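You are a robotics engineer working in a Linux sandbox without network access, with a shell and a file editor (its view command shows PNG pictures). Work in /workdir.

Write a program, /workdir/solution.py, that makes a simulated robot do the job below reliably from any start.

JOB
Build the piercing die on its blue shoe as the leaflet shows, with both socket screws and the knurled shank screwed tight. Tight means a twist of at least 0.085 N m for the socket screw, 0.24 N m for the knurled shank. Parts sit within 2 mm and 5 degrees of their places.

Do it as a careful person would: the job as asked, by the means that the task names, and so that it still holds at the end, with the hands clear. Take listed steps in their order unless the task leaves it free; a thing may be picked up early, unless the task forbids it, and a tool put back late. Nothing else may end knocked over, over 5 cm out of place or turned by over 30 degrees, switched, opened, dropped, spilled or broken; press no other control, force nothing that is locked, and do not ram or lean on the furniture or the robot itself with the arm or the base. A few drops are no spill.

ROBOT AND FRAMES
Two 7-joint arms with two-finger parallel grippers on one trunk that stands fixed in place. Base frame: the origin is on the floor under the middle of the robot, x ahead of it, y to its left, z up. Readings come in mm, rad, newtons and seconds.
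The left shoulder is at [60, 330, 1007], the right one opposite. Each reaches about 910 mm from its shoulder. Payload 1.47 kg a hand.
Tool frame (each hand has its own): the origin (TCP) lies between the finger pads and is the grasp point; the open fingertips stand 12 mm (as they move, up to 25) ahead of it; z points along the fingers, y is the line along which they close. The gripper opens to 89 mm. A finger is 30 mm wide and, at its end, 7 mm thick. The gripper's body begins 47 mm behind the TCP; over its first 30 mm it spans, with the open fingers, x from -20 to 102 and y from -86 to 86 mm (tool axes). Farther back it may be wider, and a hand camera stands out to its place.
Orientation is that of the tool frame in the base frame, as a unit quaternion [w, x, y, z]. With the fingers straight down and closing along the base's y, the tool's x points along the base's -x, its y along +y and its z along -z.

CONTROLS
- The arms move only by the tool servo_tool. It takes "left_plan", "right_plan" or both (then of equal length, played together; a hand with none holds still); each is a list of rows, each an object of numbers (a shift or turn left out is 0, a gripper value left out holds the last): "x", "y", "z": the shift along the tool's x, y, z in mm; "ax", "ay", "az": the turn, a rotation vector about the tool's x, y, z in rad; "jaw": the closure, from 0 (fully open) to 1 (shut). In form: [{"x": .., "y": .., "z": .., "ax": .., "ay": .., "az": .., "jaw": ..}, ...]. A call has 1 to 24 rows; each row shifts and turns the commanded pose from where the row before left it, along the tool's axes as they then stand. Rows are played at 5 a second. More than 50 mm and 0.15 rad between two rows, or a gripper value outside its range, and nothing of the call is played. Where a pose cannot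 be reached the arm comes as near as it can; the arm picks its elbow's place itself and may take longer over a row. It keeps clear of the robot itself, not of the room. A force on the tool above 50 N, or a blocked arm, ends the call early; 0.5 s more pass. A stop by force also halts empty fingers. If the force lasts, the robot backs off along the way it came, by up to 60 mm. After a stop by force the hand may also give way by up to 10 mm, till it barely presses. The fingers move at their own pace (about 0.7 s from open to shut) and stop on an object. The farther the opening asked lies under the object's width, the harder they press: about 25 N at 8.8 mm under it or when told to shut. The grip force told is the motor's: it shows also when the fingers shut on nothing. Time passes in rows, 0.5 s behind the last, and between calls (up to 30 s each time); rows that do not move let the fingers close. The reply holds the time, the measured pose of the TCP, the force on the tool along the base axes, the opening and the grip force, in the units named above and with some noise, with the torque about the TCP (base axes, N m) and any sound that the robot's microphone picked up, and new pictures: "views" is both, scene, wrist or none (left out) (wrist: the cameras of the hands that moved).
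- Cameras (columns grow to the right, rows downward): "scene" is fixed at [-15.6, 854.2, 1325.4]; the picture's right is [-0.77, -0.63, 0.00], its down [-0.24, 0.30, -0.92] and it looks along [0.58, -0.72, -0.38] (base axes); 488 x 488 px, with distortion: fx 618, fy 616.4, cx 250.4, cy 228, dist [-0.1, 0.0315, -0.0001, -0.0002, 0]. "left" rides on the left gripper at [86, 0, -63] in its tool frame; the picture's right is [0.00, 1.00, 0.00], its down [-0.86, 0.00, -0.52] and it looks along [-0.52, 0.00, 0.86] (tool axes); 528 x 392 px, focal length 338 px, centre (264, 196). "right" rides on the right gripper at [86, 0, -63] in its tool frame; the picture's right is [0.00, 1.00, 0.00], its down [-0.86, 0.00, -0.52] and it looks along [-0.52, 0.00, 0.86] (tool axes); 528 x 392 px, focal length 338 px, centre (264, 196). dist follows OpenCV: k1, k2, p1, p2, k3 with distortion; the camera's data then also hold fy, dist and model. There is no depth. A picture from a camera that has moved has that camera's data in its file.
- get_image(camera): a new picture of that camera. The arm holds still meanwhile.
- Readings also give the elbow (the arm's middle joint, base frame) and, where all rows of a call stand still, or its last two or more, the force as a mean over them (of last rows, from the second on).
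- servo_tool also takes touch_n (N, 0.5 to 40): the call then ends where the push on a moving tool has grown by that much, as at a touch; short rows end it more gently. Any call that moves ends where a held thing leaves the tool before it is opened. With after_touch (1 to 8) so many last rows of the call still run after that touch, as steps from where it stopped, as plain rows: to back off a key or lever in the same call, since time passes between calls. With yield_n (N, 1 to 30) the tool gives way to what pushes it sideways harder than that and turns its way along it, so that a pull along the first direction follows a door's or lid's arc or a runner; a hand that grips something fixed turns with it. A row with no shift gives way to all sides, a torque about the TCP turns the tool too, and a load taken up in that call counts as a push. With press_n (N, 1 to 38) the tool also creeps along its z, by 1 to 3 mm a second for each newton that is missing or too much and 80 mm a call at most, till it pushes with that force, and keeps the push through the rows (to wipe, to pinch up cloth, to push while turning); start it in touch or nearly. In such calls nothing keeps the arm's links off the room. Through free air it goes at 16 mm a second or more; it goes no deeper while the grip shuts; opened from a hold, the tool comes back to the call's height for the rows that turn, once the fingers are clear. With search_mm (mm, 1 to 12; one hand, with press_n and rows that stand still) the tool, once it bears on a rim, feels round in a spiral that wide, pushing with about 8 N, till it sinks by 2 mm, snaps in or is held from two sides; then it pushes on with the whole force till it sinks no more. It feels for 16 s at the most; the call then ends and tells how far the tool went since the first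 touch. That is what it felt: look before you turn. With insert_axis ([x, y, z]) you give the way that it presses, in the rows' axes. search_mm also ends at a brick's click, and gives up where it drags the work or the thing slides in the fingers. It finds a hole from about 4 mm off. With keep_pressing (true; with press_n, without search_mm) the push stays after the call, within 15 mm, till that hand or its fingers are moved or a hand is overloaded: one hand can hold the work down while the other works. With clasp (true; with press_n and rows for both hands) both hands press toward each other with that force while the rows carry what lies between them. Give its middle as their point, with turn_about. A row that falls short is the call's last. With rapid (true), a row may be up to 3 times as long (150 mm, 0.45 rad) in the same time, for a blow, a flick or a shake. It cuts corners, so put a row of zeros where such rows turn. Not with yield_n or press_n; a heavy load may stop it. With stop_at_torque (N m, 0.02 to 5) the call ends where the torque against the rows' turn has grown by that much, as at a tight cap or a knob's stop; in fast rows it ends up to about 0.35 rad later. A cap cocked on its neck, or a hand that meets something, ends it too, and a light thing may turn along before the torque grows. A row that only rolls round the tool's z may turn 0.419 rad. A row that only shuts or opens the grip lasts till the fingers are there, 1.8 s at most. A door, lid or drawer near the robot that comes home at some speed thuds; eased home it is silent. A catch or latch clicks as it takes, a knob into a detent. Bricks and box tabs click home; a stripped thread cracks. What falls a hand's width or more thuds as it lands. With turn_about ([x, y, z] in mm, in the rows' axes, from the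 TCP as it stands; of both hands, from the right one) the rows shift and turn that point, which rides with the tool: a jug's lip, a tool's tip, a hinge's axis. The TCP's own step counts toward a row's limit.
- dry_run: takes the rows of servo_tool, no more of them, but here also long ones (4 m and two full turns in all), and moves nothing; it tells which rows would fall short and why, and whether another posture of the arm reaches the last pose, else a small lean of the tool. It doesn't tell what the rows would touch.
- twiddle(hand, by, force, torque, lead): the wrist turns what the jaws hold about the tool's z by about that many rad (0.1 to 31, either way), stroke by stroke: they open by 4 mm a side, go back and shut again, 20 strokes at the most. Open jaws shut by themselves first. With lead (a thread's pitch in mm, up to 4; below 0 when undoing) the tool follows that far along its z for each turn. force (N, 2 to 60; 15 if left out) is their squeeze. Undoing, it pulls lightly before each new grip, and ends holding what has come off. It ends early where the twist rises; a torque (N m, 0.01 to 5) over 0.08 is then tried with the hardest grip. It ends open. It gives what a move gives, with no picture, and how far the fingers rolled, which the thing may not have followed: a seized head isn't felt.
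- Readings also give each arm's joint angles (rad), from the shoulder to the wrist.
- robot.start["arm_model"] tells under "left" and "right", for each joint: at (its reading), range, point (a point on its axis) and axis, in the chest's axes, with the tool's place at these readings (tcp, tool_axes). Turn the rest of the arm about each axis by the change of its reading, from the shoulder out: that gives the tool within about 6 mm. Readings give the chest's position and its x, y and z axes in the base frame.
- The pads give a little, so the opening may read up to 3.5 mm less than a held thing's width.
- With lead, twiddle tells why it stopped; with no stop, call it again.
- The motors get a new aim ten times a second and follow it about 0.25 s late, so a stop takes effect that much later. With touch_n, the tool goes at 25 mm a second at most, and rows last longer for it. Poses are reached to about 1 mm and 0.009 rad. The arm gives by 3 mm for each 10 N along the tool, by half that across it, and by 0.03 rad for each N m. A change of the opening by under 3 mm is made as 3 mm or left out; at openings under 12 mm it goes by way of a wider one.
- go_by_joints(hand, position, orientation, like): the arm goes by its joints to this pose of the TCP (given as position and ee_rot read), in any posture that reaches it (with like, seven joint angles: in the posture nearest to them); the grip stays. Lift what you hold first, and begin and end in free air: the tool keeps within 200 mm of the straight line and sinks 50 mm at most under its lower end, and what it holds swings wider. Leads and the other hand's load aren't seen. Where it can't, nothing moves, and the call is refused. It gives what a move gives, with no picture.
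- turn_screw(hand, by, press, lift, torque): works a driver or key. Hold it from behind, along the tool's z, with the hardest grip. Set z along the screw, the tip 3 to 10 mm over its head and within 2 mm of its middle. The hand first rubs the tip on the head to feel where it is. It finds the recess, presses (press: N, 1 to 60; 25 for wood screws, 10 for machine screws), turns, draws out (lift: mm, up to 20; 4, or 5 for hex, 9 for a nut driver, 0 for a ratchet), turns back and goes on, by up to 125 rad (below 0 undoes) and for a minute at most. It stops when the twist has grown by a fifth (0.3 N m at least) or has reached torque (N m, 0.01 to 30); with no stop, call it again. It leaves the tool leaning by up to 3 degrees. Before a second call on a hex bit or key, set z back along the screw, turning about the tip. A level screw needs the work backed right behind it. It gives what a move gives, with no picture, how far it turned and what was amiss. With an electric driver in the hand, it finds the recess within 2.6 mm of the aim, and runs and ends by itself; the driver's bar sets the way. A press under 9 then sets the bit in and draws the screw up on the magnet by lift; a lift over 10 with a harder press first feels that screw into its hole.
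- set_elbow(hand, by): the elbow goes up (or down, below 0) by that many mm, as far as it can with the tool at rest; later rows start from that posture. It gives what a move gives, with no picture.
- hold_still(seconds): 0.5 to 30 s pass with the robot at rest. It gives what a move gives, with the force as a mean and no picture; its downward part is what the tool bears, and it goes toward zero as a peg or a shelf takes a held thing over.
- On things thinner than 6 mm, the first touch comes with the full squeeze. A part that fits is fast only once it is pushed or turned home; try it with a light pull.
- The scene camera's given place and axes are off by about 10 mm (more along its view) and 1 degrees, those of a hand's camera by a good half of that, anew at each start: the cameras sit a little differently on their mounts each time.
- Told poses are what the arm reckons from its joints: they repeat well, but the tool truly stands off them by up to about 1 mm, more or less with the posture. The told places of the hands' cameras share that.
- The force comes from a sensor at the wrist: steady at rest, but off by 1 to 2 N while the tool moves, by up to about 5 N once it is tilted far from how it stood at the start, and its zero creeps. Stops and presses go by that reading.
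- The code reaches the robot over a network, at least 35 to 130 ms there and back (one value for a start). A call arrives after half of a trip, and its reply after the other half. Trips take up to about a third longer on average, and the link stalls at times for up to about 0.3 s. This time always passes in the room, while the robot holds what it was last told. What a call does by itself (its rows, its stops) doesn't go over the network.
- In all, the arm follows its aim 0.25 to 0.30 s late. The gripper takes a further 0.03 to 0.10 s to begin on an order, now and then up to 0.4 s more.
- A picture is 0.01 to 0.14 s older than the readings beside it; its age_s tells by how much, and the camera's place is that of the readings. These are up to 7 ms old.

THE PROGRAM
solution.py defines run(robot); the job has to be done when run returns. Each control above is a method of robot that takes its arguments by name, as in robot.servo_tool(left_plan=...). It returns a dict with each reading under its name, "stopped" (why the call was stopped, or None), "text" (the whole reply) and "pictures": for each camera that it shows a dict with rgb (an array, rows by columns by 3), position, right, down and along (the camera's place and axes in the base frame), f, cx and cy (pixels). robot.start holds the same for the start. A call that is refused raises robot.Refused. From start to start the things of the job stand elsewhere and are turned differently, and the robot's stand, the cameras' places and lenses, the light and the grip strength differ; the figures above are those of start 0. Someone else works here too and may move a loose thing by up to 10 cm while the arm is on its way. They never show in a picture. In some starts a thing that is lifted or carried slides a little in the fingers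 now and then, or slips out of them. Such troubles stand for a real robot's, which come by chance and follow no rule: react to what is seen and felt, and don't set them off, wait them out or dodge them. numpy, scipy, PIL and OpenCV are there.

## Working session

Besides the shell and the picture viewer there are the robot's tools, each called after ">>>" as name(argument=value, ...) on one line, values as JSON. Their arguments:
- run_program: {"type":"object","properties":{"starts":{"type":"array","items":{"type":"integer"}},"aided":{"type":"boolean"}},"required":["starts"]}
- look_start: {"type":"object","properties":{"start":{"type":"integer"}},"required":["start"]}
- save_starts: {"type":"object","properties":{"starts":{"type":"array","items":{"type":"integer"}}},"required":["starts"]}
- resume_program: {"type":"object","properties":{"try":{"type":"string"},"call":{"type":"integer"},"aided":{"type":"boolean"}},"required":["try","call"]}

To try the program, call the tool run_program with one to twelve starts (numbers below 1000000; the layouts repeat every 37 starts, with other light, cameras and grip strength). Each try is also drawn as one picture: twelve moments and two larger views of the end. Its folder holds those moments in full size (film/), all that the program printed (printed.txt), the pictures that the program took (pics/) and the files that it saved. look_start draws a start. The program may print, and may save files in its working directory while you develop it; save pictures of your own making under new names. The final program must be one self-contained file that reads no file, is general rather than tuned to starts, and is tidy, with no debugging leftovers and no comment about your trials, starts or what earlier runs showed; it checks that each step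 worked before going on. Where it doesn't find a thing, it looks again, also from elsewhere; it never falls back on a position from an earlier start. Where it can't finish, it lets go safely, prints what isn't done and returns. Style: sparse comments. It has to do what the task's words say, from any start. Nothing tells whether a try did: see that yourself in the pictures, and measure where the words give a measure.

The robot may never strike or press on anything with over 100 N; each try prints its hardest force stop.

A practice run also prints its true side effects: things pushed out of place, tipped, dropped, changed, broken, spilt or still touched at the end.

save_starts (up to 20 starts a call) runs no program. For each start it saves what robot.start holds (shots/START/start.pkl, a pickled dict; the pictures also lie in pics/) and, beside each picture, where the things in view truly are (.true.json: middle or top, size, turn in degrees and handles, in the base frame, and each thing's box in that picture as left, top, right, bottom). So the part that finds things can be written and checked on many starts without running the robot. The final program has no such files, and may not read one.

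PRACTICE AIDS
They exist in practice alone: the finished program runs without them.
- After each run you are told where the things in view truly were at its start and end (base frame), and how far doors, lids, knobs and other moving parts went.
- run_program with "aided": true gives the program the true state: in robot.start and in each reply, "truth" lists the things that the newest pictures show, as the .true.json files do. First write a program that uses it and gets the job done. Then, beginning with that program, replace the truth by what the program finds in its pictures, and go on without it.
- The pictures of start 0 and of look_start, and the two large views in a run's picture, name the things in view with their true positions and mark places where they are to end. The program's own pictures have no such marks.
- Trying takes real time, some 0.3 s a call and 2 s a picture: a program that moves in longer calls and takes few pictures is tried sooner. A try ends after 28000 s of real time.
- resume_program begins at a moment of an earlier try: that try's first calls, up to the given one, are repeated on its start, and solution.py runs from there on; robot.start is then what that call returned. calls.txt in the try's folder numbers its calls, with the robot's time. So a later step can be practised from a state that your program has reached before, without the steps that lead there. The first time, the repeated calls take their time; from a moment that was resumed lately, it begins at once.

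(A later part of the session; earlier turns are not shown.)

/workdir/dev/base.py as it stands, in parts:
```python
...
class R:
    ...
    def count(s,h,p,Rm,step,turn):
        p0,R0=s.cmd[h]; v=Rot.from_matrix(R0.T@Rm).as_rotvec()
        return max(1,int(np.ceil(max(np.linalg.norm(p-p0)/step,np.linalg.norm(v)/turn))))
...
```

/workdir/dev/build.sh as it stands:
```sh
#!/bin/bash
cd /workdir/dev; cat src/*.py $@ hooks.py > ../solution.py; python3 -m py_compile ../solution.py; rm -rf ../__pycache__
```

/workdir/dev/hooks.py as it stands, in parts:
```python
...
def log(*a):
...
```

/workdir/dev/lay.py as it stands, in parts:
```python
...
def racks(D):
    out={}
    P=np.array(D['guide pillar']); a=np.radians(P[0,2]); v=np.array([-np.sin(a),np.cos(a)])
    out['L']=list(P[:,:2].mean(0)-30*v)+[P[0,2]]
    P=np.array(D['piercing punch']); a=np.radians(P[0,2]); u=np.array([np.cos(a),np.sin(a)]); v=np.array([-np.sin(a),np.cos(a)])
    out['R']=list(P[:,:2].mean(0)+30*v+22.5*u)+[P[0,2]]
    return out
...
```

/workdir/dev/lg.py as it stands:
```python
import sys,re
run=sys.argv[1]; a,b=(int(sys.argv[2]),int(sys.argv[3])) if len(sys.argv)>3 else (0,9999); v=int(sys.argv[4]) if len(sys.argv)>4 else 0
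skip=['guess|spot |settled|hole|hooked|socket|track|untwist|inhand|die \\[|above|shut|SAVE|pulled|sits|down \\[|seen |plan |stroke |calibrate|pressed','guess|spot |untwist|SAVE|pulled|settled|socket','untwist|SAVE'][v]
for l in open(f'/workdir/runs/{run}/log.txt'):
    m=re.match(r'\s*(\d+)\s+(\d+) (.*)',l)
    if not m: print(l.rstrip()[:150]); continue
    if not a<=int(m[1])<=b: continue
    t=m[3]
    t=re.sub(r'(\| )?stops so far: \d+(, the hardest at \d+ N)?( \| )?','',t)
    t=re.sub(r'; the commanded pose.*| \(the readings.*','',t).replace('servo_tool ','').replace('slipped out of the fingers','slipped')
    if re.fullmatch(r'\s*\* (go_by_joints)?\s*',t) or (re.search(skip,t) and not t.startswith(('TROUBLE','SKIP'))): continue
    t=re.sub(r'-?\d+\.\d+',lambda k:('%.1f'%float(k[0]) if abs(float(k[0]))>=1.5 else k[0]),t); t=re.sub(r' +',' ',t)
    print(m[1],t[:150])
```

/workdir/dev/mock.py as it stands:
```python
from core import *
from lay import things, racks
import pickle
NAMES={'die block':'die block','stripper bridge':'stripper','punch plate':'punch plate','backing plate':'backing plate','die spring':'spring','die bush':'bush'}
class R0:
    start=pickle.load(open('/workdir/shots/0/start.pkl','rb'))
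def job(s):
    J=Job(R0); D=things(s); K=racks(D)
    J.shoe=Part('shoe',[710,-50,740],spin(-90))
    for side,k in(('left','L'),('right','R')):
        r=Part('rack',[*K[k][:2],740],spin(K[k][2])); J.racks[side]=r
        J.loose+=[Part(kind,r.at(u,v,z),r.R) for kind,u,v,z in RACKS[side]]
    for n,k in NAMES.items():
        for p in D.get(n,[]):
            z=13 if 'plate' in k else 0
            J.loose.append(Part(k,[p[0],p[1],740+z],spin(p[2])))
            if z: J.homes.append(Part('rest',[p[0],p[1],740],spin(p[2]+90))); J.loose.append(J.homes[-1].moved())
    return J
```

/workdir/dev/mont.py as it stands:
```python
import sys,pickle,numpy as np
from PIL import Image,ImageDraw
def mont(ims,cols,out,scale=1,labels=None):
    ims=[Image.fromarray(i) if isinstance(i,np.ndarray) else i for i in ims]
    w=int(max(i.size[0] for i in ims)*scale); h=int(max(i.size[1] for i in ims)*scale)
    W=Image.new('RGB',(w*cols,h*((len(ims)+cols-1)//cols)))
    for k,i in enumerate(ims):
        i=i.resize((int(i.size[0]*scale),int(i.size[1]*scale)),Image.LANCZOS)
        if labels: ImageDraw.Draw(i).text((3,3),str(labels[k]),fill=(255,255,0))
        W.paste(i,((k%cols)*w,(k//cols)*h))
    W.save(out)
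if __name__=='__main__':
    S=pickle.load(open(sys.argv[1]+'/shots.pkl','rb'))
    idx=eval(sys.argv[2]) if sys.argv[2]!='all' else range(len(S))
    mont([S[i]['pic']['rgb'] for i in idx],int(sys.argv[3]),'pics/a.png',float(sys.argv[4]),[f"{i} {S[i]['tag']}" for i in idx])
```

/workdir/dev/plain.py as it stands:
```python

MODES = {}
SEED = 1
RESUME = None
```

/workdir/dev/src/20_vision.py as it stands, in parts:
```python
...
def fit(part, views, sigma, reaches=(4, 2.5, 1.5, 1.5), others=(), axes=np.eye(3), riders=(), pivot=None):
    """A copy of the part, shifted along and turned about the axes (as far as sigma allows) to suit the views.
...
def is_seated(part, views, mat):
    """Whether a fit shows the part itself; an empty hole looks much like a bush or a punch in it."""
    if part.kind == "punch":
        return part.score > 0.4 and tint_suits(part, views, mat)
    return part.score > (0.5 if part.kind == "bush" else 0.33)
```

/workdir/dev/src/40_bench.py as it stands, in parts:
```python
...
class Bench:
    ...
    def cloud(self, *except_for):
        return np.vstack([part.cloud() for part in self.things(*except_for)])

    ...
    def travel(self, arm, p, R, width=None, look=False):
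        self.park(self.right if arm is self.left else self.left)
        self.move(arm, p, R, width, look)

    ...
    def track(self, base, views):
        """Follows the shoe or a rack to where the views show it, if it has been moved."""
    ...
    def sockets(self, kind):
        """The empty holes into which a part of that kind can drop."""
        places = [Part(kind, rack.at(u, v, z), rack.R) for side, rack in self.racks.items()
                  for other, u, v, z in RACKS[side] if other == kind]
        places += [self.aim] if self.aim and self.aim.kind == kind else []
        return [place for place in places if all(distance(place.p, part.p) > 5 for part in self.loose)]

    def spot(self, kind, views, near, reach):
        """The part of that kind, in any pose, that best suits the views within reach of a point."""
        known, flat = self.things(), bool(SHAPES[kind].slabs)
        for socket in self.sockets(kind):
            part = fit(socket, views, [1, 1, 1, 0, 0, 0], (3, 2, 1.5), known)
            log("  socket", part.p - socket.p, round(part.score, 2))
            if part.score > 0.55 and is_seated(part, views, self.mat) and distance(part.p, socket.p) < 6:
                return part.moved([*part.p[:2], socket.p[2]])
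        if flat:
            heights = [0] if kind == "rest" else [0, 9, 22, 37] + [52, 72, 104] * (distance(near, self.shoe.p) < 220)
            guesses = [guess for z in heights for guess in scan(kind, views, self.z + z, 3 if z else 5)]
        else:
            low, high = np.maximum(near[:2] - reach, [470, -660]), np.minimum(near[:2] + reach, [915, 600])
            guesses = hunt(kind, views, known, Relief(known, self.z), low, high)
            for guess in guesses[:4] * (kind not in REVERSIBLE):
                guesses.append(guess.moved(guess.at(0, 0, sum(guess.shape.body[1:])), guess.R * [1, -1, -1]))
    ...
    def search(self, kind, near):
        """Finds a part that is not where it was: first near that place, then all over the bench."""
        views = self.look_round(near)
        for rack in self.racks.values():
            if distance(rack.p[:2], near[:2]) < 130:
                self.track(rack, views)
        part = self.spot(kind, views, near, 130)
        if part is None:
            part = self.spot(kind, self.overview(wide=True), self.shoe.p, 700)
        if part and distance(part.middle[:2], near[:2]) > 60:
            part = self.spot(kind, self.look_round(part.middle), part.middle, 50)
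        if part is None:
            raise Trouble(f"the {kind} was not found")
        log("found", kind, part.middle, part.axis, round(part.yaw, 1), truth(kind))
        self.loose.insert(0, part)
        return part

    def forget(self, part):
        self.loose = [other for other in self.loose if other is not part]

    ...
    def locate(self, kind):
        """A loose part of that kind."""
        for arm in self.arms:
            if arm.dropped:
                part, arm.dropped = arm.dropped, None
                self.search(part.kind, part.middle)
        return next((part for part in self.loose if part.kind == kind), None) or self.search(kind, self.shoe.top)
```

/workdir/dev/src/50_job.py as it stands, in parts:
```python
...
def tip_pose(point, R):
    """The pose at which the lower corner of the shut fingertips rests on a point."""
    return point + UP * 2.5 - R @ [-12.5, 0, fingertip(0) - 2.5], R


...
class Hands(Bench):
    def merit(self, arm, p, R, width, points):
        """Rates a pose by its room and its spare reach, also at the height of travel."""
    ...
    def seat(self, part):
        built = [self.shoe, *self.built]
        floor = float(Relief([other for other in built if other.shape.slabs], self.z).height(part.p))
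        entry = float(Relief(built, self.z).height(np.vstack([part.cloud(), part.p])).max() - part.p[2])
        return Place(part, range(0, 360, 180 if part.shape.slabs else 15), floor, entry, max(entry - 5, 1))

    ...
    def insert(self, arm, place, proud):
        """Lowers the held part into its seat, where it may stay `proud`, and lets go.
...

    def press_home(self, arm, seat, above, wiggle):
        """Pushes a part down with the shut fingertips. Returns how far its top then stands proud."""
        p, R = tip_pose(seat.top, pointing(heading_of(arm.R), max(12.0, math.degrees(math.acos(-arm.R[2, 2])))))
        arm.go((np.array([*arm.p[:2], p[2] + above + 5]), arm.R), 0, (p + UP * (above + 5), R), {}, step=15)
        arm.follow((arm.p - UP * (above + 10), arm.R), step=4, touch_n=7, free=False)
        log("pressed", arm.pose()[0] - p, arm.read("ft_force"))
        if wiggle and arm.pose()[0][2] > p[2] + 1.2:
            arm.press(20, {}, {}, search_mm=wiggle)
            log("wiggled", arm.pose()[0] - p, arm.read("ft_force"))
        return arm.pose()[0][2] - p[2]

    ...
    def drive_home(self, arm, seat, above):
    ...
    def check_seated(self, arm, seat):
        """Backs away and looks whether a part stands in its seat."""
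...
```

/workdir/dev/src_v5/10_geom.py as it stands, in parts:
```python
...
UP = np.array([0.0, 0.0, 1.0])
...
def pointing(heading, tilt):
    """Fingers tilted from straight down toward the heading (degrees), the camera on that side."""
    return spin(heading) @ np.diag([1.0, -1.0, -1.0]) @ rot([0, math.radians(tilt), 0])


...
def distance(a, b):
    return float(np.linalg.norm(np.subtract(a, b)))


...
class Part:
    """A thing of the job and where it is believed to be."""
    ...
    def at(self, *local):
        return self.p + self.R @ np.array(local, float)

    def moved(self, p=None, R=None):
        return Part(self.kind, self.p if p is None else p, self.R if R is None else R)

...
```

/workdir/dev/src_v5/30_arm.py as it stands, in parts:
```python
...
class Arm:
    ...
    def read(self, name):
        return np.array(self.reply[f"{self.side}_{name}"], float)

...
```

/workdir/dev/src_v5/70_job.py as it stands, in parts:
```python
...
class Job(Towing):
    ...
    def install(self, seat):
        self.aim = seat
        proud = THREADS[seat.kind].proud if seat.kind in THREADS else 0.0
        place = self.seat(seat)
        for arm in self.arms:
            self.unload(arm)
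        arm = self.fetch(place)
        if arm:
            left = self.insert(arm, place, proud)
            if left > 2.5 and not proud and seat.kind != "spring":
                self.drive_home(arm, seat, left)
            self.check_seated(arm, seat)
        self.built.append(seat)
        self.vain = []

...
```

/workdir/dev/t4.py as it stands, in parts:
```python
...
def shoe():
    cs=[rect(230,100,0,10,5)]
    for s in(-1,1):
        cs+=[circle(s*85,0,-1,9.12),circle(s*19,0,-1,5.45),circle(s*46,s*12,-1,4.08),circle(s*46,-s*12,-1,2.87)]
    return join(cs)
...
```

```bash
cd /workdir/dev; for s in 2 3 4 5; do echo "== $s"; python3 lg.py 021_start$s 0 9999 2 | awk '/plan screw/{f=1} /plan pillar/{f=0} /plan punch/{f=1} f' | grep -vE "guess|spot |stroke|SAVE|socket|shut|seen |tow |hole|hook|pulled|found|above" | sed -E 's/ #[0-9]+//; s/T\[.*//; s/the (left|right) tool went since the first touch://; s/\| stopped.*//; s/\] \[.* ([-0-9.]+) ?\]/] \1/; s/plan ([a-z]+( plate)?) .*/\n\1:/; s/^[0-9]+ //; s/score //' | tr '\n' ';' | sed 's/;;/\n/g; s/ ;/;/g'; echo; done
```

```text
== 2
;screw:;inhand [-0.53 -0. 0.15] 0.73 0.76;die [-0.65 -0.58 0.24] -0.1 0.93;ERR [1.12 0.67 0. ];dab 0 True [-0.14 -0.01 26.7] 0.1;down [0.06 0.09 5.1] 0.;sits [-0.09 0.49 1.9] 0.73 
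screw:;inhand [-0.03 0. -1.18] 0.18 0.76;die [ 0.1 0.26 -0.36] 0.09 0.9;ERR [0.17 2.0 0. ];dab 0 False [ 0.3 -0.08 30.6] 0.6;dab 1 False [-0.49 0.04 30.8] 0.7;dab 2 True [ 0.98 -1.39 27.1] 0.;down [ 0.61 -1. 4.5] 0.;sits [-0.21 0.29 1.6] 0.66 
punch plate:;inhand [-0.39 0. 0.7 ] -0.01 0.79;die [ 0.56 -0.57 0.01] -0.23 0.64;down [ 0.58 -0.1 0.9 ] -0.8;sits [ 0.64 -0.11 0.99] 0.8 
punch:;inhand [-0.65 -0. -0.26] 0.88 0.77;die [-0.27 -0.18 -0.19] 0.22 0.79;ERR [ 0.38 -1.14 0. ];dab 0 True [-0.67 0.38 28.0] -0.5;SHOVE [-0.87 -0.49 0. ] 1.1;down [-1.47 0.31 11.3] 0.7;pressed [-0.63 0.17 -0.59] 5.4;sits [ 0.01 -0.12 -0.34] 0.72 
punch:;inhand [-0.59 0. 0.21] 0.82 0.61;die [-0.29 -0.36 -0.38] 0.02 0.76;dab 0 True [-0.48 -0.1 28.8] -0.3;SHOVE [1.33 0.89 0. ] -0.6;down [ 0.72 0.9 11.7] 0.;pressed [-0.26 0.18 -0.78] 3.8;sits [ 0.09 0.38 -1.38] 0.83;end real 1418.5 cpu 42.1;
== 3
;screw:;inhand [0.1 0. 1.6] -0.2 0.7;die [-0.04 0.21 0.05] 0.05 0.81;ERR [ 1.22 -0.46 0. ];dab 0 True [ 0.64 0.42 27.4] -0.3;down [0.74 0.12 8.1] 0.2;sits [-0.15 0.27 3.2] 0.83 
screw:;inhand [-0.13 -0. 0.44] 0.3 0.74;die [ 0.1 0.03 -0.14] 0.0 0.83;ERR [-2.0 -0.14 0. ];dab 0 False [ 0.02 0.04 32.6] 0.1;dab 1 False [-0.05 -0.38 32.5] 0.;dab 2 False [ 0.52 -0.52 32.7] 0.1;dab 3 False [-0.55 1.8 32.6 ] 0.1;dab 4 False [-0.67 -2.5 32.4] 0.1;dab 5 False [ 1.13 1.43 32.4] 0.3;dab 6 False [-1.8 0.69 32.6 ] 0.2;dab 7 False [ 1.24 -2.1 32.5 ] 0.1;dab 8 False [ 1.14 1.9 32.8 ] 0.4;dab 9 False [-2.9 -1.08 32.4] 0.1;dab 10 True [ 2.3 -0.71 26.2] -0.3;down [2.5 0.02 6.0] 0.5;sits [ 0.1 0.15 -0.74] 0.76 
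punch plate:; * stopped in row 5 (left hand): the held thing left the tool;TROUBLE the punch plate slipped;track rack [-0.71 0.49 0. ] 0.1 0.85 0.85 
punch plate:;inhand [-1.14 0. 1.15] 0.45 0.78;die [ 0.56 -1.3 0.02] -0.43 0.75;down [0.03 0.63 0.98] 0.;sits [-0.2 -0.27 0.39] 0.82 
punch:;inhand [-0.48 0. 0.08] 0.7 0.68;die [-0.45 1.14 -0.1 ] 0.32 0.85;ERR [ 1.19 -0.18 0. ];dab 0 False [-0.34 0.59 32.5] 0.;dab 1 True [-1.45 -0.13 27.7] -1.1;SHOVE [0.87 0.49 0. ] -0.5;down [-0.73 -0.47 11.3] -0.4;pressed [ 0.1 0.15 -0.45] 5.1;sits [ 0.07 0.05 -0.22] 0.58 
punch:;inhand [-0.5 0. -0.27] 0.7 0.64;die [-0.15 -0. -0.14] 0.03 0.8;dab 0 True [-0.26 -0.17 28.3] -0.3;SHOVE [-1.25 -1. 0. ] -0.5;down [-1.36 -0.84 11.2] 0.8;pressed [-0.13 -0.54 -0.43] 0.4;sits [ 0.01 0.33 -1.02] 0.72;end real 1543.3 cpu 47.5;
== 4
;screw:;inhand [-0.07 0. -0.08] 0.15 0.57;die [-0.39 0.33 -0.16] 0.06 0.83;ERR [ 0.44 -1.22 0. ];dab 0 True [ 0.03 0.61 27.4] 0.;down [-0.47 1.31 4.2] 0.;sits [-0.14 0.02 2.2] 0.84 
screw:;inhand [1.09 0. 4.2] -1.7 0.65;die [ 0.76 -0.43 -0.34] 0.01 0.81;ERR [ 0.71 -1.9 0. ];dab 0 True [ 0.49 0.37 26.9] 0.3;down [0.79 0.77 8.5] 0.2;sits [-0.23 0.14 2.7] 0.93 
punch plate:;inhand [-0.75 0. 1.46] -0.21 0.72;die [ 0.43 -0.2 0.03] -0.2 0.56;down [0.27 0.32 1.33] -2.9;sits [0.48 0.42 1.9] 0.73 
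punch:;inhand [-0. 0. -0.53] 0.15 0.59;die [-0.8 0.65 0. ] 0.03 0.78;ERR [-1.19 -0.12 0. ];dab 0 False [-0.26 -0.23 32.1] 0.2;dab 1 False [-0.35 0.04 32.2] 0.8;dab 2 False [ 0.46 -0.73 31.6] 0.;dab 3 False [-0.14 1.07 32.4] 0.3;dab 4 False [-1.18 -1.7 32.4] 0.4;dab 5 False [ 1.6 0.93 32.2] 0.6;dab 6 False [-2.3 0.84 32.4] 0.8;dab 7 True [ 0.33 -1.8 28.3] -0.6;SHOVE [-0.22 0.97 0. ] -0.3;down [ 0.66 -1.06 9.4] -0.2;pressed [ 0.46 -0.67 -0.37] 5.2;sits [ 0.22 -0.55 -0.33] 0.72 
punch:;inhand [-0.77 0. -0.4 ] 0.98 0.68;die [-0.06 0.03 0.37] 0.12 0.79;dab 0 True [-0.44 -0.48 28.9] -0.3;SHOVE [1.5 0.53 0. ] 0.7;down [ 0.76 0.12 10.1] -0.4;pressed [ 0.15 -0.28 -0.38] 4.3;sits [ 0.1 -0.15 -0.34] 0.83;end real 1517.8 cpu 42.3;
== 5
;screw:;inhand [-0.41 0. 0.31] 0.54 0.72;die [-0.24 0.73 -0.12] -0.08 0.8;ERR [-1.26 -0.31 0. ];dab 0 True [-0.01 -0.38 27.7] 0.2;down [-0.52 -0.1 5.9] -0.4;sits [-0.02 -0.35 0.35] 0.51 
screw:;inhand [ 0.55 -0. -0.21] -0.71 0.58;die [-0.56 -0.53 -0.17] 0.23 0.84;ERR [-1.11 1.7 0. ];dab 0 True [ 0.81 -0.02 27.0] -0.3;down [-0.09 0.16 5.1] -0.5;sits [-0.14 0.48 0.15] 0.41 
punch plate:;inhand [-0.44 -0. -0.3 ] -1.6 0.72;die [ 0.36 -0.14 0.05] -0.03 0.64;down [0.63 0.34 0.03] 0.7;sits [0.41 0.28 1.7] 0.74 
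punch:;inhand [-0.38 -0. -0.18] 0.61 0.55;die [-0.09 0.11 0.1 ] 0.07 0.76;ERR [-0.82 0.88 0. ];dab 0 False [-0.5 0.16 32.3] -0.2;dab 1 False [-0.59 0.1 32.6] -0.5;dab 2 True [ 0.62 -0.59 27.8] -0.8;SHOVE [-0.7 0.71 0. ] -0.3;down [ 0.28 -0.42 9.9] -1.4;pressed [ 0.4 0.41 -0.14] 5.2;sits [-0.09 0.29 0.53] 0.61 
punch:;inhand [-1.14 0. -0.11] 1.48 0.64;die [-0.19 0.07 -0.09] 0.08 0.75;dab 0 True [-0.14 0.22 28.6] -1.5;SHOVE [ 1.6 -0.13 0. ] -1.8;down [ 1.06 -0.17 10.1] -1.5;pressed [ 0.17 0.61 -0.08] 3.7;sits [0.01 0.34 0.34] 0.61;end real 1587.7 cpu 56.6;
```

```bash
cd /workdir/dev; for s in 50 51 52; do echo "== $s"; python3 lg.py 019_start$s 0 9999 2 | awk '/strokes/{n++} n>=1' | awk '/plan pillar/{exit} {print}' | grep -E "stroke|\*|TROUB" | sed -E 's/T\[.*//; s/^[0-9]+ //; s/stroke ([0-9.]+) \[.*\] (-?[0-9]+) ([0-9.]+) ([0-9.]+) (T|F)[a-z]*/\1:\2\5/; s/strokes/\nstrokes/' | tr '\n' ' ' | sed 's/strokes/\nstrokes/g; s/  */ /g' | cut -c1-700; echo; done; grep -h "TORQUE" ../runs/*/log.txt | cut -c12-90 | head -30
```

```text
== 50
 
strokes left 60.0 14 9.6:120F 9.6:120F 9.6:120F 9.6:120F 9.6:120F 9.6:120F 9.6:120F 9.6:120F 8.8:120F 8.4:120F 8.4:120F 8.4:120F 8.8:19T 8.8:21T 8.4:26T 
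strokes right 90.0 10 10.0:180F 9.6:180F 9.6:180F 9.6:180F 9.6:180F 9.6:180F 8.8:180F 8.4:180F 8.4:38T 9.6:2T 8.8:41T 8.8:43T 8.8:44T * stopped in row 7 (right hand): the held thing left the tool 0.0:38F 9.6:2T 9.6:2T 
strokes left 60.0 14 8.4:19T 8.4:24T 
strokes right 90.0 10 8.8:43T 9.6:2T 8.8:45T 9.6:2T 9.6:1T 

== 51
 
strokes left 60.0 14 9.6:120F 9.6:120F 9.6:120F 9.6:120F 9.6:120F 9.6:120F 9.6:120F 9.6:120F 9.2:120F 8.4:120F 8.4:120F 8.4:120F 8.8:17T 8.8:21T 8.4:23T 
strokes right 90.0 10 9.6:180F 9.6:180F 9.6:86T 9.6:180F 9.6:180F 9.6:180F 9.2:180F 8.8:180F 8.4:106T 9.6:4T 9.2:2T 
strokes left 60.0 14 8.4:23T 8.4:28T 
strokes right 90.0 10 8.8:0T 8.8:1T 

== 52
 
strokes left 60.0 14 9.6:120F 9.6:120F 9.6:120F 9.6:120F 9.6:120F 9.6:120F 9.6:120F 9.2:120F 8.8:120F 8.4:120F 8.4:120F 8.4:120F 8.4:24T 8.8:25T 8.8:27T 
strokes right 90.0 10 9.6:180F 9.6:180F 9.6:180F 10.0:180F 9.6:180F 9.2:180F 8.8:180F 8.8:180F 8.4:9T 8.8:13T 8.8:13T 
strokes left 60.0 14 8.4:21T 8.8:24T 
strokes right 90.0 10 8.8:12T 8.8:13T 

TORQUE 0.17 False 60 [-0.27 -0.06 -0.02] T[[722,-4,776,-82,0],[698,-96,780,-115
TORQUE 0.17 True 28 [ 0.01 -0.1   0.06] T[[722,-4,776,-69,0],[698,-96,776,-122,
TORQUE 0.22 False 60 [ 0.02 -0.07  0.01] T[[722,-4,776,-69,0],[698,-96,776,-123
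TORQUE 0.44 False 60 [-0.03 -0.02  0.1 ] T[] 
```

```bash
cd /workdir; ls pics start0/pics | head -40; ls runs | head -30 | tr '\n' ' '; ls runs/001*; cat runs/021_start2/printed.txt | head
```

```text
pics:
a.png
b.png
m0.png
m1.png
m2.png

start0/pics:
000_left.json
000_left.png
000_right.json
000_right.png
000_scene.json
000_scene.png
003_start0 004_start0 005_start0 006_start0 006_start1 006_start11 006_start2 006_start21 006_start3 006_start4 006_start5 006_start6 006_start7 006_start8 006_start9 007_start13 007_start16 007_start19 007_start27 007_start28 007_start34 007_start5 007_start6 008_start0 008_start13 008_start16 008_start5 009_start0 009_start1 009_start2 Not done: a plate's rest may be out of its place.ls: cannot access 'runs/001*': No such file or directory
```

View /workdir/start0/pics/000_scene.png

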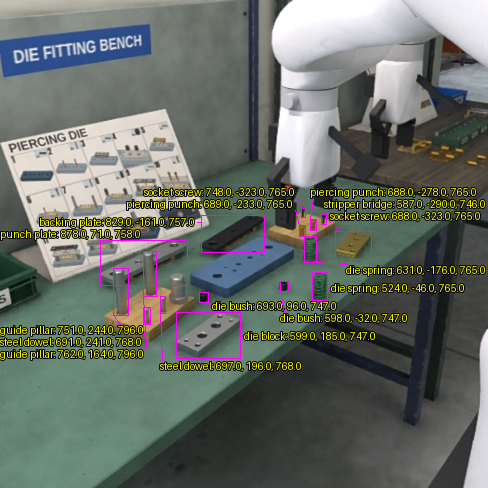

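```bash
cd /workdir; for r in 003 004 005; do echo $r; ls runs/${r}_start0/pics | grep png | tr '\n' ' '; ls runs/${r}_start0 | tr '\n' ' '; echo; done; python3 - <<'E'
import glob,sys,cv2,numpy as np
sys.path.insert(0,'/workdir/dev')
from mont import mont
fs=sorted(glob.glob('/workdir/runs/003_start0/pics/*.png'))[:16]
mont([cv2.resize(cv2.imread(f)[...,::-1],(264,196)) for f in fs],4,'/workdir/pics/a.png',1,[f.split('/')[-1] for f in fs])
E
```

```text
003
000_left.png 000_right.png 000_scene.png 003_right.png 006_right.png 008_right.png 010_right.png 012_right.png 015_right.png 017_right.png 019_right.png 021_right.png 025_left.png 027_left.png 030_left.png 032_left.png calls.txt film film.png pics printed.txt shots.pkl solution.py 
004
000_left.png 000_right.png 000_scene.png 003_left.png 006_left.png 008_left.png 014_right.png 017_right.png 019_right.png 021_right.png 029_left.png 031_left.png 033_left.png 036_left.png 039_left.png 040_scene.png 042_left.png 044_left.png 046_left.png 060_left.png 063_left.png 065_left.png 067_left.png 069_left.png 071_scene.png calls.txt film film.png pics printed.txt shots.pkl solution.py 
005
000_left.png 000_right.png 000_scene.png 006_left.png 008_left.png 011_left.png 013_left.png 016_left.png 018_left.png 020_left.png 023_left.png 024_scene.png 026_left.png 028_left.png 030_left.png 061_left.png 064_left.png 066_left.png 068_left.png 070_left.png 074_left.png 075_scene.png 081_left.png 083_left.png 088_left.png calls.txt film film.png pics printed.txt shots.pkl solution.py 
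```

View /workdir/pics/a.png

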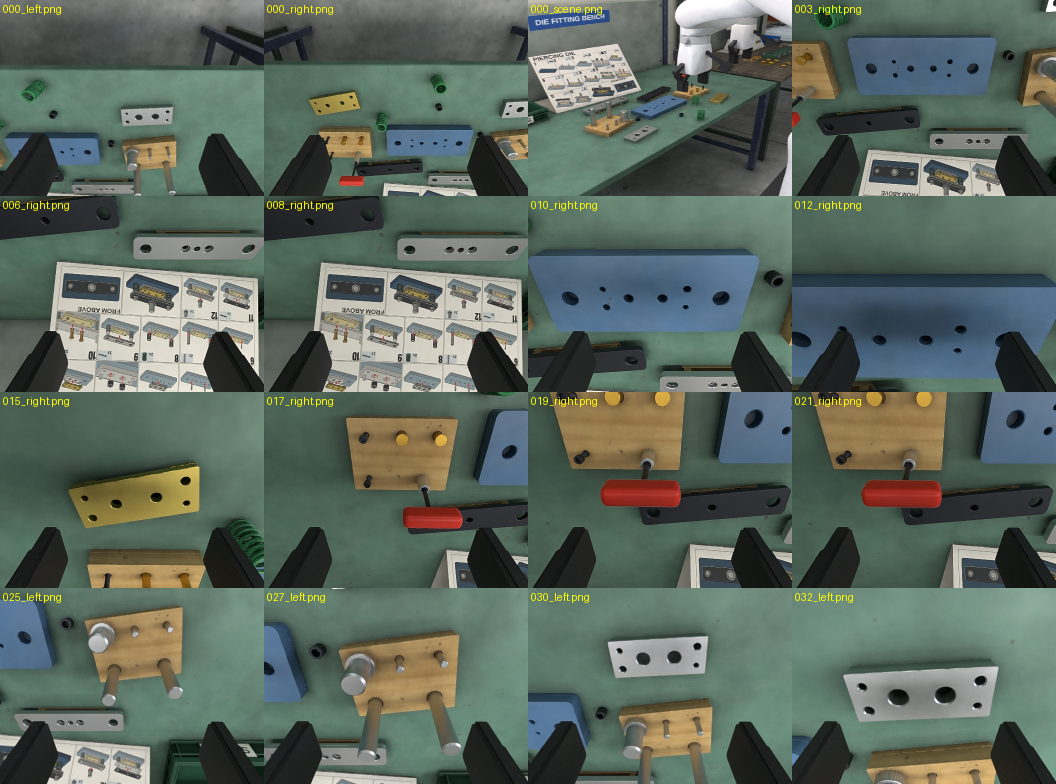

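```bash
cd /workdir; python3 - <<'E'
import glob,sys,cv2,numpy as np
sys.path.insert(0,'/workdir/dev')
from mont import mont
fs=['/workdir/runs/004_start0/pics/%s.png'%n for n in ('003_left','006_left','008_left','014_right','017_right','019_right')]
mont([cv2.imread(f)[...,::-1] for f in fs],3,'/workdir/pics/a.png',1,[f.split('/')[-1] for f in fs])
E
```

```text
(no output)
```

View /workdir/pics/a.png

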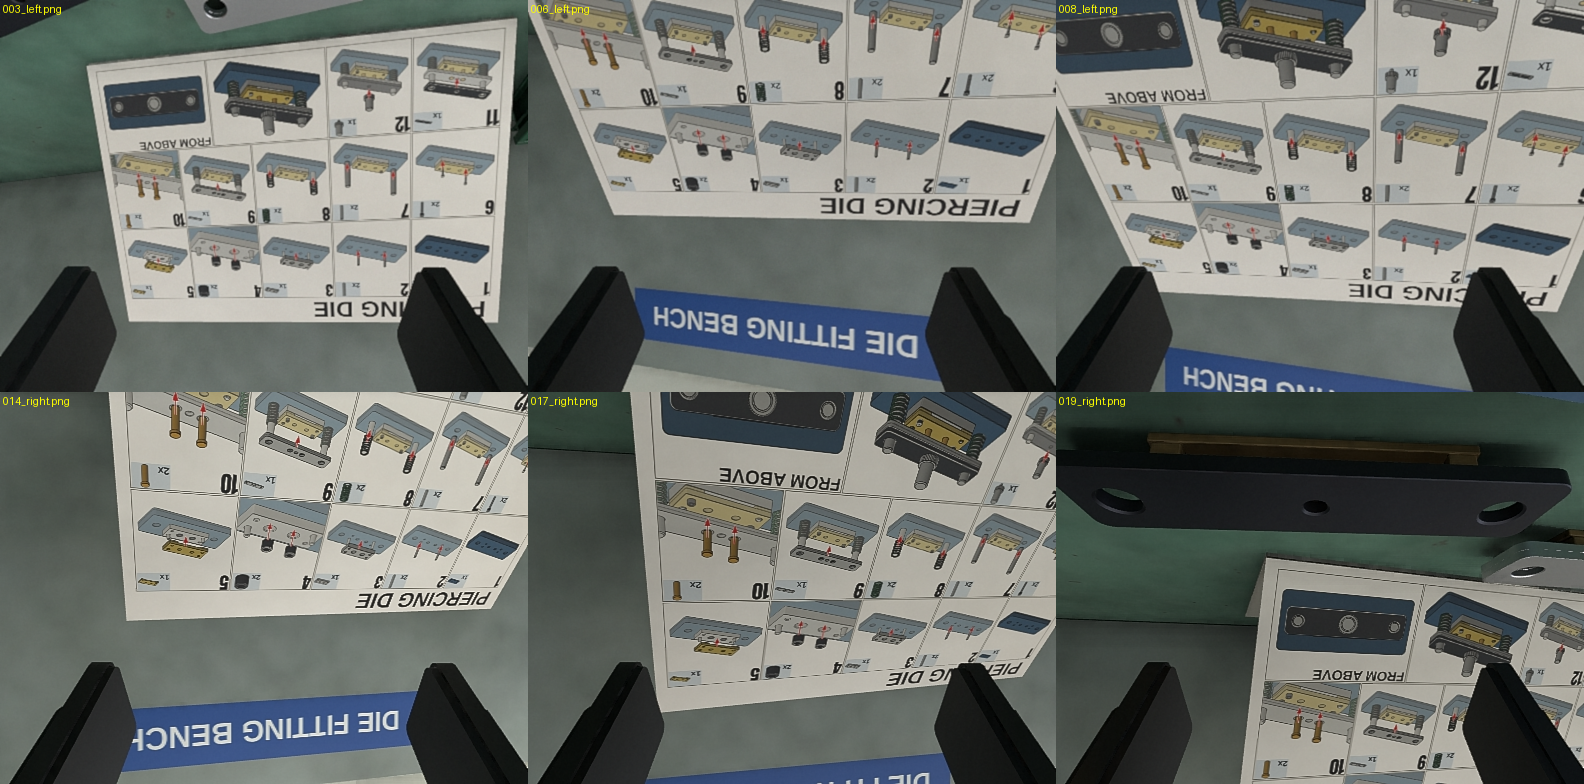

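```bash
cd /workdir/dev; python3 - <<'E'
def sub(f,a,b):
    s=open(f).read(); assert s.count(a)==1,(f,a,s.count(a)); open(f,'w').write(s.replace(a,b))
sub('src/40_bench.py','''        for socket in self.sockets(kind):
            part = fit(socket, views, [1, 1, 1, 0, 0, 0], (3, 2, 1.5), known)
            log("  socket", part.p - socket.p, round(part.score, 2))
            if part.score > 0.55 and is_seated(part, views, self.mat) and distance(part.p, socket.p) < 6:
''','''        for proud, socket in product((0, 4.5, 7.5), self.sockets(kind)):
            guess = socket.moved(socket.p + UP * proud)
            part = fit(guess, views, [1, 1, 1, 0, 0, 0], (3, 2, 1.5), known)
            log("  socket", part.p - socket.p, round(part.score, 2))
            if part.score > 0.55 and is_seated(part, views, self.mat) and distance(part.p, guess.p) < 3:
''')
sub('src/40_bench.py','''        for rack in self.racks.values():
            if distance(rack.p[:2], near[:2]) < 130:
                self.track(rack, views)
''','''        for base in (self.shoe, *self.racks.values()):
            if distance(base.p[:2], near[:2]) < 130:
                self.track(base, views)
''')
sub('src/70_job.py','''        if arm:
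            left = self.insert(arm, place, proud)
            if left > 2.5 and not proud and seat.kind != "spring":
                self.drive_home(arm, seat, left)
            self.check_seated(arm, seat)
''','''        may_stick = not proud and seat.kind != "spring"
        if arm:
            left = self.insert(arm, place, proud)
            if left > 2.5 and may_stick:
                self.drive_home(arm, seat, left)
            self.check_seated(arm, seat.moved(seat.p + UP * proud))
        elif may_stick:
            self.drive_home(self.reach_over(seat), seat, 10)
''')
sub('src/50_job.py','''    def press_home(self''','''    def reach_over(self, part):
        """Brings the shut fingertips of a hand that has room there over a part. Returns that arm."""
        points = self.cloud()
        options = [(arm, *tip_pose(part.top, pointing(heading, tilt)))
                   for arm, tilt, heading in product(self.arms, (12, 22, 32), range(-60, 61, 20))]
        arm, p, R = max(options, key=lambda option: self.merit(*option, 0, points))
        self.travel(arm, p + UP * 25, R, 0)
        return arm

    def press_home(self''')
E
cat > exp1.py <<'E'

MODES = {}
SEED = 1
def stuck(job):
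    arm = job.right; seat = Part("punch", job.shoe.at(-19, 0, 44), job.shoe.R)
    job.forget(job.locate("punch")); job.aim = seat
    job.drive_home(arm, seat, 6.3); job.check_seated(arm, seat)
RESUME = [("019_start50", 328, 316, stuck)]
E
./build.sh exp1.py; cat t12.py
```

```text
import mock, core, time
from mock import *
G=core.__dict__
MSG=[]
def _log(*a):
    if a[0] in('plan','strokes','TROUBLE','tow','untwist') and VERB: print('  ',*[x for x in a if not isinstance(x,(Part,View))])
    if a[0]=='TROUBLE': MSG.append(str(a[1]))
    if a[0]=='plan' and len(a)>5 and min(a[-2:])<4: MSG.append(f'{a[1]} {a[-2]:.0f} {a[-1]:.0f}')
G['log']=_log
def _fit(part,*a,**k):
    r=part.moved(); r.score=0.8; return r
G['fit']=_fit
class Bot:
    def __init__(s,J):
        s.q={}; s.sw=0; s.J=J; s.t=0; s.n=0; s.pose={}; s.w={'left':88.8,'right':88.8}; s.str=0
        for a in J.arms:
            s.pose[a.side]=(np.array([540,410.*a.sign,980]),pointing(0,15)); a.robot=s; s.q[a.side]=a.natural(*s.pose[a.side])
        for a in J.arms: a.reply=s.reply(); a.resync(); a.parked=True
    def reply(s,stopped=None):
        r={'stopped':stopped,'text':'','t':s.t}
        for k,(p,R) in s.pose.items():
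            x,y,z,w=Rotation.from_matrix(R).as_quat()
            r.update({k+'_joint angles':s.q[k],k+'_position':p,k+'_ee_rot':[w,x,y,z],k+'_width':s.w[k],k+'_ft_force':[0,0,0],k+'_torque':[0,0,1.0*bool(stopped)],k+'_grasp_force':0})
        return r
    def servo_tool(s,left_plan=None,right_plan=None,**o):
        side='left' if left_plan else 'right'; rows=left_plan or right_plan; assert 1<=len(rows)<=24
        arm=getattr(s.J,side); p,R=s.pose[side]; s.n+=1; s.t+=0.65; k=3 if o.get('rapid') else 1
        fr=sys._getframe(1); names=[]
        while fr: names.append(fr.f_code.co_name); fr=fr.f_back
        if 'stop_at_torque' in o and sys._getframe(2).f_locals['part'].turns>4: s.t+=1; s.w[side]=GRIPS[s.kind].width; return s.reply('torque grew')
        pts=s.J.cloud() if 'travel' in names or 'park' in names else None
        for row in rows:
            d=np.array([row.get(c,0) for c in('x','y','z')]); t=np.array([row.get(c,0) for c in('ax','ay','az')])
            assert np.linalg.norm(d)<=50*k and np.linalg.norm(t)<=0.15*k,row
            q=arm.chain.track(s.q[side],[(p,R),(p+R@d,R@rot(t))])
            if q is None:
                MSG.append(f'SHORT {s.kind} {names[2:5]}'); s.pose[side]=(p,R); r=s.reply(); r['text']='out of reach'; return r
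            s.q[side]=q
            p=p+R@d; R=R@rot(t); s.t+=max(0.2,np.linalg.norm(d)/25 if 'touch_n' in o else 0)
            if 'jaw' in row:
                s.w[side]=88.8*(1-row['jaw']); s.t+=0.3
                if row['jaw']==1 and('take' in names or 'tighten' in names): s.w[side]=GRIPS['rest' if 'put_back' in names else s.kind].width
            if arm.spare_reach(p,R)<0: MSG.append(f'reach {s.kind} {names[2:4]} {arm.spare_reach(p,R):.0f}')
            if abs(arm.roll(p,R))>165: MSG.append(f'roll {s.kind}')
            if pts is not None and np.linalg.norm((R@d)[:2])>1:
                c=arm.clearance(p,R,s.w[side],pts)
                if c<8: MSG.append(f'clear {s.kind} {c:.0f}')
        s.pose[side]=(p,R); stop=None
        if ('tow' in names and o.get('touch_n')==4) or 'press_home' in names and 'touch_n' in o: s.pose[side]=(p+UP*5,R); stop='touch'
        return s.reply(stop)
def _gbj(s,hand,position,orientation,like):
    arm=getattr(s.J,hand); w,x,y,z=orientation; R=Rotation.from_quat([x,y,z,w]).as_matrix(); q=np.array(like); p=np.array(position)
    for _ in range(40): q,m=arm.chain.step(q,p,R)
    if m>0.005: MSG.append('swing miss')
    s.q[hand]=q; s.pose[hand]=(p,R); s.t+=3; s.n+=1; s.sw+=1; return s.reply()
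Bot.go_by_joints=_gbj
Arm.view=lambda s:None
def _search(s,kind,near):
    s.look_round(near)
    if kind=='rest':
        h=min(s.homes,key=lambda h:distance(h.p,near)); first=not hasattr(h,'seen') and MOVE; h.seen=1
        s.next=h.moved(h.p+np.sign(h.p[1]+50)*abs(h.R[1,1])/h.R[1,1]*h.R[:,1]*(MOVE if first else 0))
    s.loose.insert(0,s.next); return s.next
MOVE=int(sys.argv[2]) if len(sys.argv)>2 else 0
Bench.search=_search
_bd=Towing.best_drag
_tow=Towing.tow
def tow(s,plate):
    arm=s.nearer_arm(plate.p); outward = plate if plate.R[1, 0] * arm.sign > 0 else plate.moved(R=plate.R @ spin(180))
    m,_,last=s.best_drag(arm,outward,plate,1)
    if m<7 and s.rest_under(plate):
        push=s.best_drag(arm,outward,plate,-1)
        if push[0]>m+1: last=push[2]; MSG.append('PUSH '+plate.kind)
    s.next=last; return _tow(s,plate)
Towing.tow=tow
Job.survey=lambda s:None
_inst=Job.install
def inst(s,seat): s.robot.kind=seat.kind; _inst(s,seat)
Job.install=inst
if __name__=='__main__':
  S=eval(sys.argv[1]); VERB=len(S)==1
  for s in S:
    J=job(s); B=J.robot=Bot(J); B.kind='tow'; MSG.clear(); t=time.time()
    for k,n in(('spring',2),('bush',2)):
        while sum(p.kind==k for p in J.loose)<n: J.loose.append(Part(k,[540+30*len(J.loose)%90,-420+(k=='bush')*40,740])); MSG.append('added')
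    if not any(p.kind=='shank' for p in J.loose): print('?')
    try: J.build()
    except Trouble as e: MSG.append('FAIL '+str(e))
    print(s,'t=%.0f n=%d sw=%d cpu %.0f'%(B.t,B.n,B.sw,time.time()-t),list(dict.fromkeys(MSG))[:9],flush=True)
```

>>> resume_program(try="019_start50", call=328, aided=true)

```text
start 50: the program ran to its end; ended at 844 s after 15 calls; force stops 0; side effects: none; picture: runs/022_start50/film.png
truly, at the start (base frame, mm): die block middle [584.0, 208.0, 747.0], turned -95.0 degrees; stripper bridge middle [576.0, -283.0, 746.0], turned -99.0 degrees; punch plate middle [862.0, 63.0, 758.0], turned -98.0 degrees; backing plate middle [800.0, -166.0, 757.0], turned -89.0 degrees; guide pillar middle [725.0, 226.0, 796.0], turned -75.0 degrees; die spring middle [583.0, 30.0, 765.0], turned -116.0 degrees; steel dowel middle [666.0, 215.0, 768.0], turned -75.0 degrees; die bush middle [549.0, -25.0, 747.0], turned -125.0 degrees; piercing punch middle [647.0, -246.0, 765.0], turned -82.0 degrees; guide pillar middle [747.0, 149.0, 796.0], turned -75.0 degrees; die spring middle [568.0, -132.0, 765.0], turned -72.0 degrees; steel dowel middle [678.0, 172.0, 768.0], turned -75.0 degrees; die bush middle [630.0, -27.0, 747.0], turned -72.0 degrees; piercing punch middle [654.0, -290.0, 765.0], turned -82.0 degrees; socket screw middle [660.0, -335.0, 765.0], turned -82.0 degrees; socket screw middle [720.0, -326.0, 765.0], turned -82.0 degrees
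truly, at the end (base frame, mm): die block middle [710.0, -51.0, 769.0], turned -90.0 degrees; stripper bridge middle [710.0, -51.0, 783.0], turned -90.0 degrees; punch plate middle [710.0, -50.0, 817.0], turned -90.0 degrees; backing plate middle [752.0, -450.0, 744.0], turned -105.0 degrees; guide pillar middle [710.0, 35.0, 796.0], turned -75.0 degrees; die spring middle [710.0, 35.0, 787.0], turned -117.0 degrees; steel dowel middle [698.0, -4.0, 769.0], turned -79.0 degrees; die bush middle [710.0, -32.0, 769.0], turned -135.0 degrees; piercing punch middle [710.0, -31.0, 803.0], turned -78.0 degrees; guide pillar middle [710.0, -135.0, 796.0], turned -90.0 degrees; die spring middle [710.0, -136.0, 787.0], turned -72.0 degrees; steel dowel middle [722.0, -96.0, 768.0], turned -79.0 degrees; die bush middle [709.0, -70.0, 769.0], turned 25.0 degrees; piercing punch middle [653.0, -290.0, 765.0], turned -81.0 degrees; socket screw middle [722.0, -4.0, 776.0], turned -81.0 degrees; knurled shank middle [690.0, 128.0, 780.0], turned -75.0 degrees
```

```bash
cd /workdir/dev; python3 lg.py 022_start50 0 999 2
```

```text
328 resume 019_start50 328 816.9 
330 pressed [0.78 0.87 4.6 ] [-1. 0.7 0.8] 
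334 pinched 13.6 [0.09 0.61 0.98] [-0.5 0.5 -0.3] 
338 pinched 13.6 [-0.04 -0.09 1.6] [-0.8 0.7 -0.3] 
341 pressed [ 0.49 0.33 -0.51] [-2.8 -0.9 4.9] 
343 sits [-0.06 -0.13 -0.63] 0.83 T[[710,-31,803,-78,1],[653,-290,765,-81,0]] #0
343 end real 89.3 cpu 2.6 
```

```bash
cd /workdir/dev; python3 lg.py 019_start52 14 40 2 | grep -vE "guess|spot |socket" | cut -c1-170; grep -h "pulled" ../runs/019*/log.txt ../runs/021*/log.txt | cut -c12-80 | awk '{print}' | grep -c True;  grep -H "pulled False" ../runs/01[5-9]*/log.txt ../runs/021*/log.txt | cut -c9-100
```

```text
18 calibrate left [710.3 -49.1 739.8] 0.94 [-3.5 2.9 5.8 0. -0.01 -0.01] 
18 layout 15 /workdir/runs/019_start52 
18 tow backing plate 1 10 25 40 [ 779.2 -405.1 739.9] -119 
20 hole [-0.2 -0.55 0. ] 0.74 #0
22 hooked [ 0.64 0.25 -2.6] [0.5 1.8 1.6] -1.0 
23  * stopped in row 9 (right hand): the force on the tool passed its limit at 50 N
23 pulled False [17.7 49.1 -0.07] [0. 2.1 4.6] 
27 found backing plate [ 870.7 -212.3 757.4] [-0.08 0.02 1. ] -100.4 T[] 
27 tow backing plate 1 10 25 26 [ 781.5 -425.7 739.9] -118 
28 hole [0.42 0.23 0. ] 0.73 #4
30 hooked [ 0.76 0.18 -3.7] [0.1 1.3 1.4] -1.0 
31 pulled True [ 6.9 5.1 -9.7] [ 1.3 7.6 17.4] 
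32 pulled True [-5.0 -2.6 -0.7 ] [1.9 2.3 2.6] 
33 pulled True [-0.26 0.4 0.2 ] [0.4 2.5 2.8] 
37 found backing plate [ 768.7 -418.1 743.9] [0. 0. 1.] -108.2 T[] 
40 found rest [ 869.1 -192.8 746.4] [0. 0. 1.] -9.0 T[] 
40 rest [-1.29 -0.34 0. ] 2 
40 plan dowel left 25 -9 0.0 11.0 11.0 
33
017_start9/log.txt: 491  1282 pulled False [ 13.51 -49.84  -0.5 ] [ 1.9 -0.8  4.9] 
019_start52/log.txt:  23    95 pulled False [17.69 49.13 -0.07] [0.  2.1 4.6] 
```

```bash
cd /workdir; grep -ho "hardest at [0-9]* N" runs/*/log.txt | sort | uniq -c; grep -h "passed its limit" runs/*/log.txt | cut -c1-260 | tail -12
```

```text
    606 hardest at 50 N
      2 hardest at 59 N
      2 hardest at 60 N
      6 hardest at 61 N
    282 hardest at 62 N
      2 hardest at 92 N
 378   912   * servo_tool stops so far: 1, the hardest at 50 N | stopped in row 3 (right hand): the force on the tool passed its limit at 50 N (the readings are from after the stop); the commanded pose is now the measured one 
 465  1100   * servo_tool stops so far: 2, the hardest at 50 N | stopped in row 3 (right hand): the force on the tool passed its limit at 50 N (the readings are from after the stop); the commanded pose is now the measured one 
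 523  1218   * servo_tool stops so far: 3, the hardest at 50 N | stopped in row 3 (right hand): the force on the tool passed its limit at 50 N (the readings are from after the stop); the commanded pose is now the measured one 
 577  1340   * servo_tool stops so far: 4, the hardest at 50 N | stopped in row 3 (right hand): the force on the tool passed its limit at 50 N (the readings are from after the stop); the commanded pose is now the measured one 
 115   292   * servo_tool stops so far: 2, the hardest at 59 N | stopped in row 5 (left hand): the force on the tool passed its limit at 59 N (the readings are from after the stop); the commanded pose is now the measured one 
 117   296   * servo_tool stops so far: 3, the hardest at 60 N | stopped in row 5 (left hand): the force on the tool passed its limit at 60 N (the readings are from after the stop); the commanded pose is now the measured one 
 119   301   * servo_tool stops so far: 4, the hardest at 61 N | stopped in row 5 (left hand): the force on the tool passed its limit at 61 N (the readings are from after the stop); the commanded pose is now the measured one 
 121   305   * servo_tool stops so far: 5, the hardest at 61 N | stopped in row 5 (left hand): the force on the tool passed its limit at 56 N (the readings are from after the stop); the commanded pose is now the measured one 
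 123   310   * servo_tool stops so far: 6, the hardest at 62 N | stopped in row 5 (left hand): the force on the tool passed its limit at 62 N (the readings are from after the stop); the commanded pose is now the measured one 
 125   314   * servo_tool stops so far: 7, the hardest at 62 N | stopped in row 5 (left hand): the force on the tool passed its limit at 56 N (the readings are from after the stop); the commanded pose is now the measured one 
 491  1282   * servo_tool stops so far: 1, the hardest at 50 N | stopped in row 11 (left hand): the force on the tool passed its limit at 50 N (the readings are from after the stop); the commanded pose is now the measured one 
  23    95   * servo_tool stopped in row 9 (right hand): the force on the tool passed its limit at 50 N (the readings are from after the stop); the commanded pose is now the measured one 
```

```bash
cd /workdir; grep -l "hardest at 92 N" runs/*/log.txt; f=$(grep -l "hardest at 92 N" runs/*/log.txt | head -1); grep -B8 -A2 -m1 "hardest at 92 N" $f | cut -c1-220; grep -l "hardest at 59 N" runs/*/log.txt;  f=$(grep -l "hardest at 59 N" runs/*/log.txt | head -1); grep -B7 -m1 "hardest at 59 N" $f | cut -c1-200
```

```text
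runs/017_start10/log.txt
 472  1138 plan shank right 30 2 0 0.3 10.1 
 473  1149 untwist right [ 0.33 -0.13 -0.18  2.37 -0.17  0.48  0.27] -> [ 1.06  0.99 -0.85  1.63  0.32 -0.24  0.49] 
 475  1154 seen shank [0.09 0.1  0.  ] 0.12 score 0.3 #224
 476  1155   * servo_tool stops so far: 1, the hardest at 61 N | stopped in row 4 (right hand): the force on the tool passed its limit at 61 N (the readings are from after the stop); the commanded pose is now the measure
 476  1155 TROUBLE the right arm was stopped on its way 
 476  1155 plan shank right 30 2 0 0.3 10.1 
 477  1157   * servo_tool stops so far: 1, the hardest at 61 N 
 477  1157 seen shank [ 0.17 -0.06  0.  ] 0.02 score 0.28 #225
 478  1159   * servo_tool stops so far: 2, the hardest at 92 N | stopped in row 4 (right hand): the force on the tool passed its limit at 92 N (the readings are from after the stop); the commanded pose is now the measure
 478  1159 TROUBLE the right arm was stopped on its way 
 478  1159 SKIP shank the right arm was stopped on its way 
runs/017_start8/log.txt
 111   282 plan pillar left 36 -20 1 0.5 9.9 
 112   286 seen pillar [-0.02  0.15  0.  ] -180.0 score 0.73 #38
 113   288   * servo_tool stops so far: 1 | stopped in row 4 (left hand): the arm was blocked (hand on something outside); the commanded pose is now the measured one 
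 113   288 TROUBLE the left arm was stopped on its way 
 113   288 plan pillar left 36 -20 1 0.5 9.9 
 114   290   * servo_tool stops so far: 1 
 114   290 seen pillar [-0.06  0.13  0.  ] -180.0 score 0.73 #39
 115   292   * servo_tool stops so far: 2, the hardest at 59 N | stopped in row 5 (left hand): the force on the tool passed its limit at 59 N (the readings are from after the stop); the commanded pose
```

```bash
cd /workdir/dev; ./build.sh plain.py; cp -r src src_v6; sed -i "s/^Arm.view=lambda s:None/Arm.view=lambda s:None\nG['is_seated']=lambda *a:True/" t12.py; timeout 500 python3 t12.py "[16,17]"
```

```text
16 t=823 n=359 sw=4 cpu 13 []
17 t=816 n=356 sw=2 cpu 12 []
```

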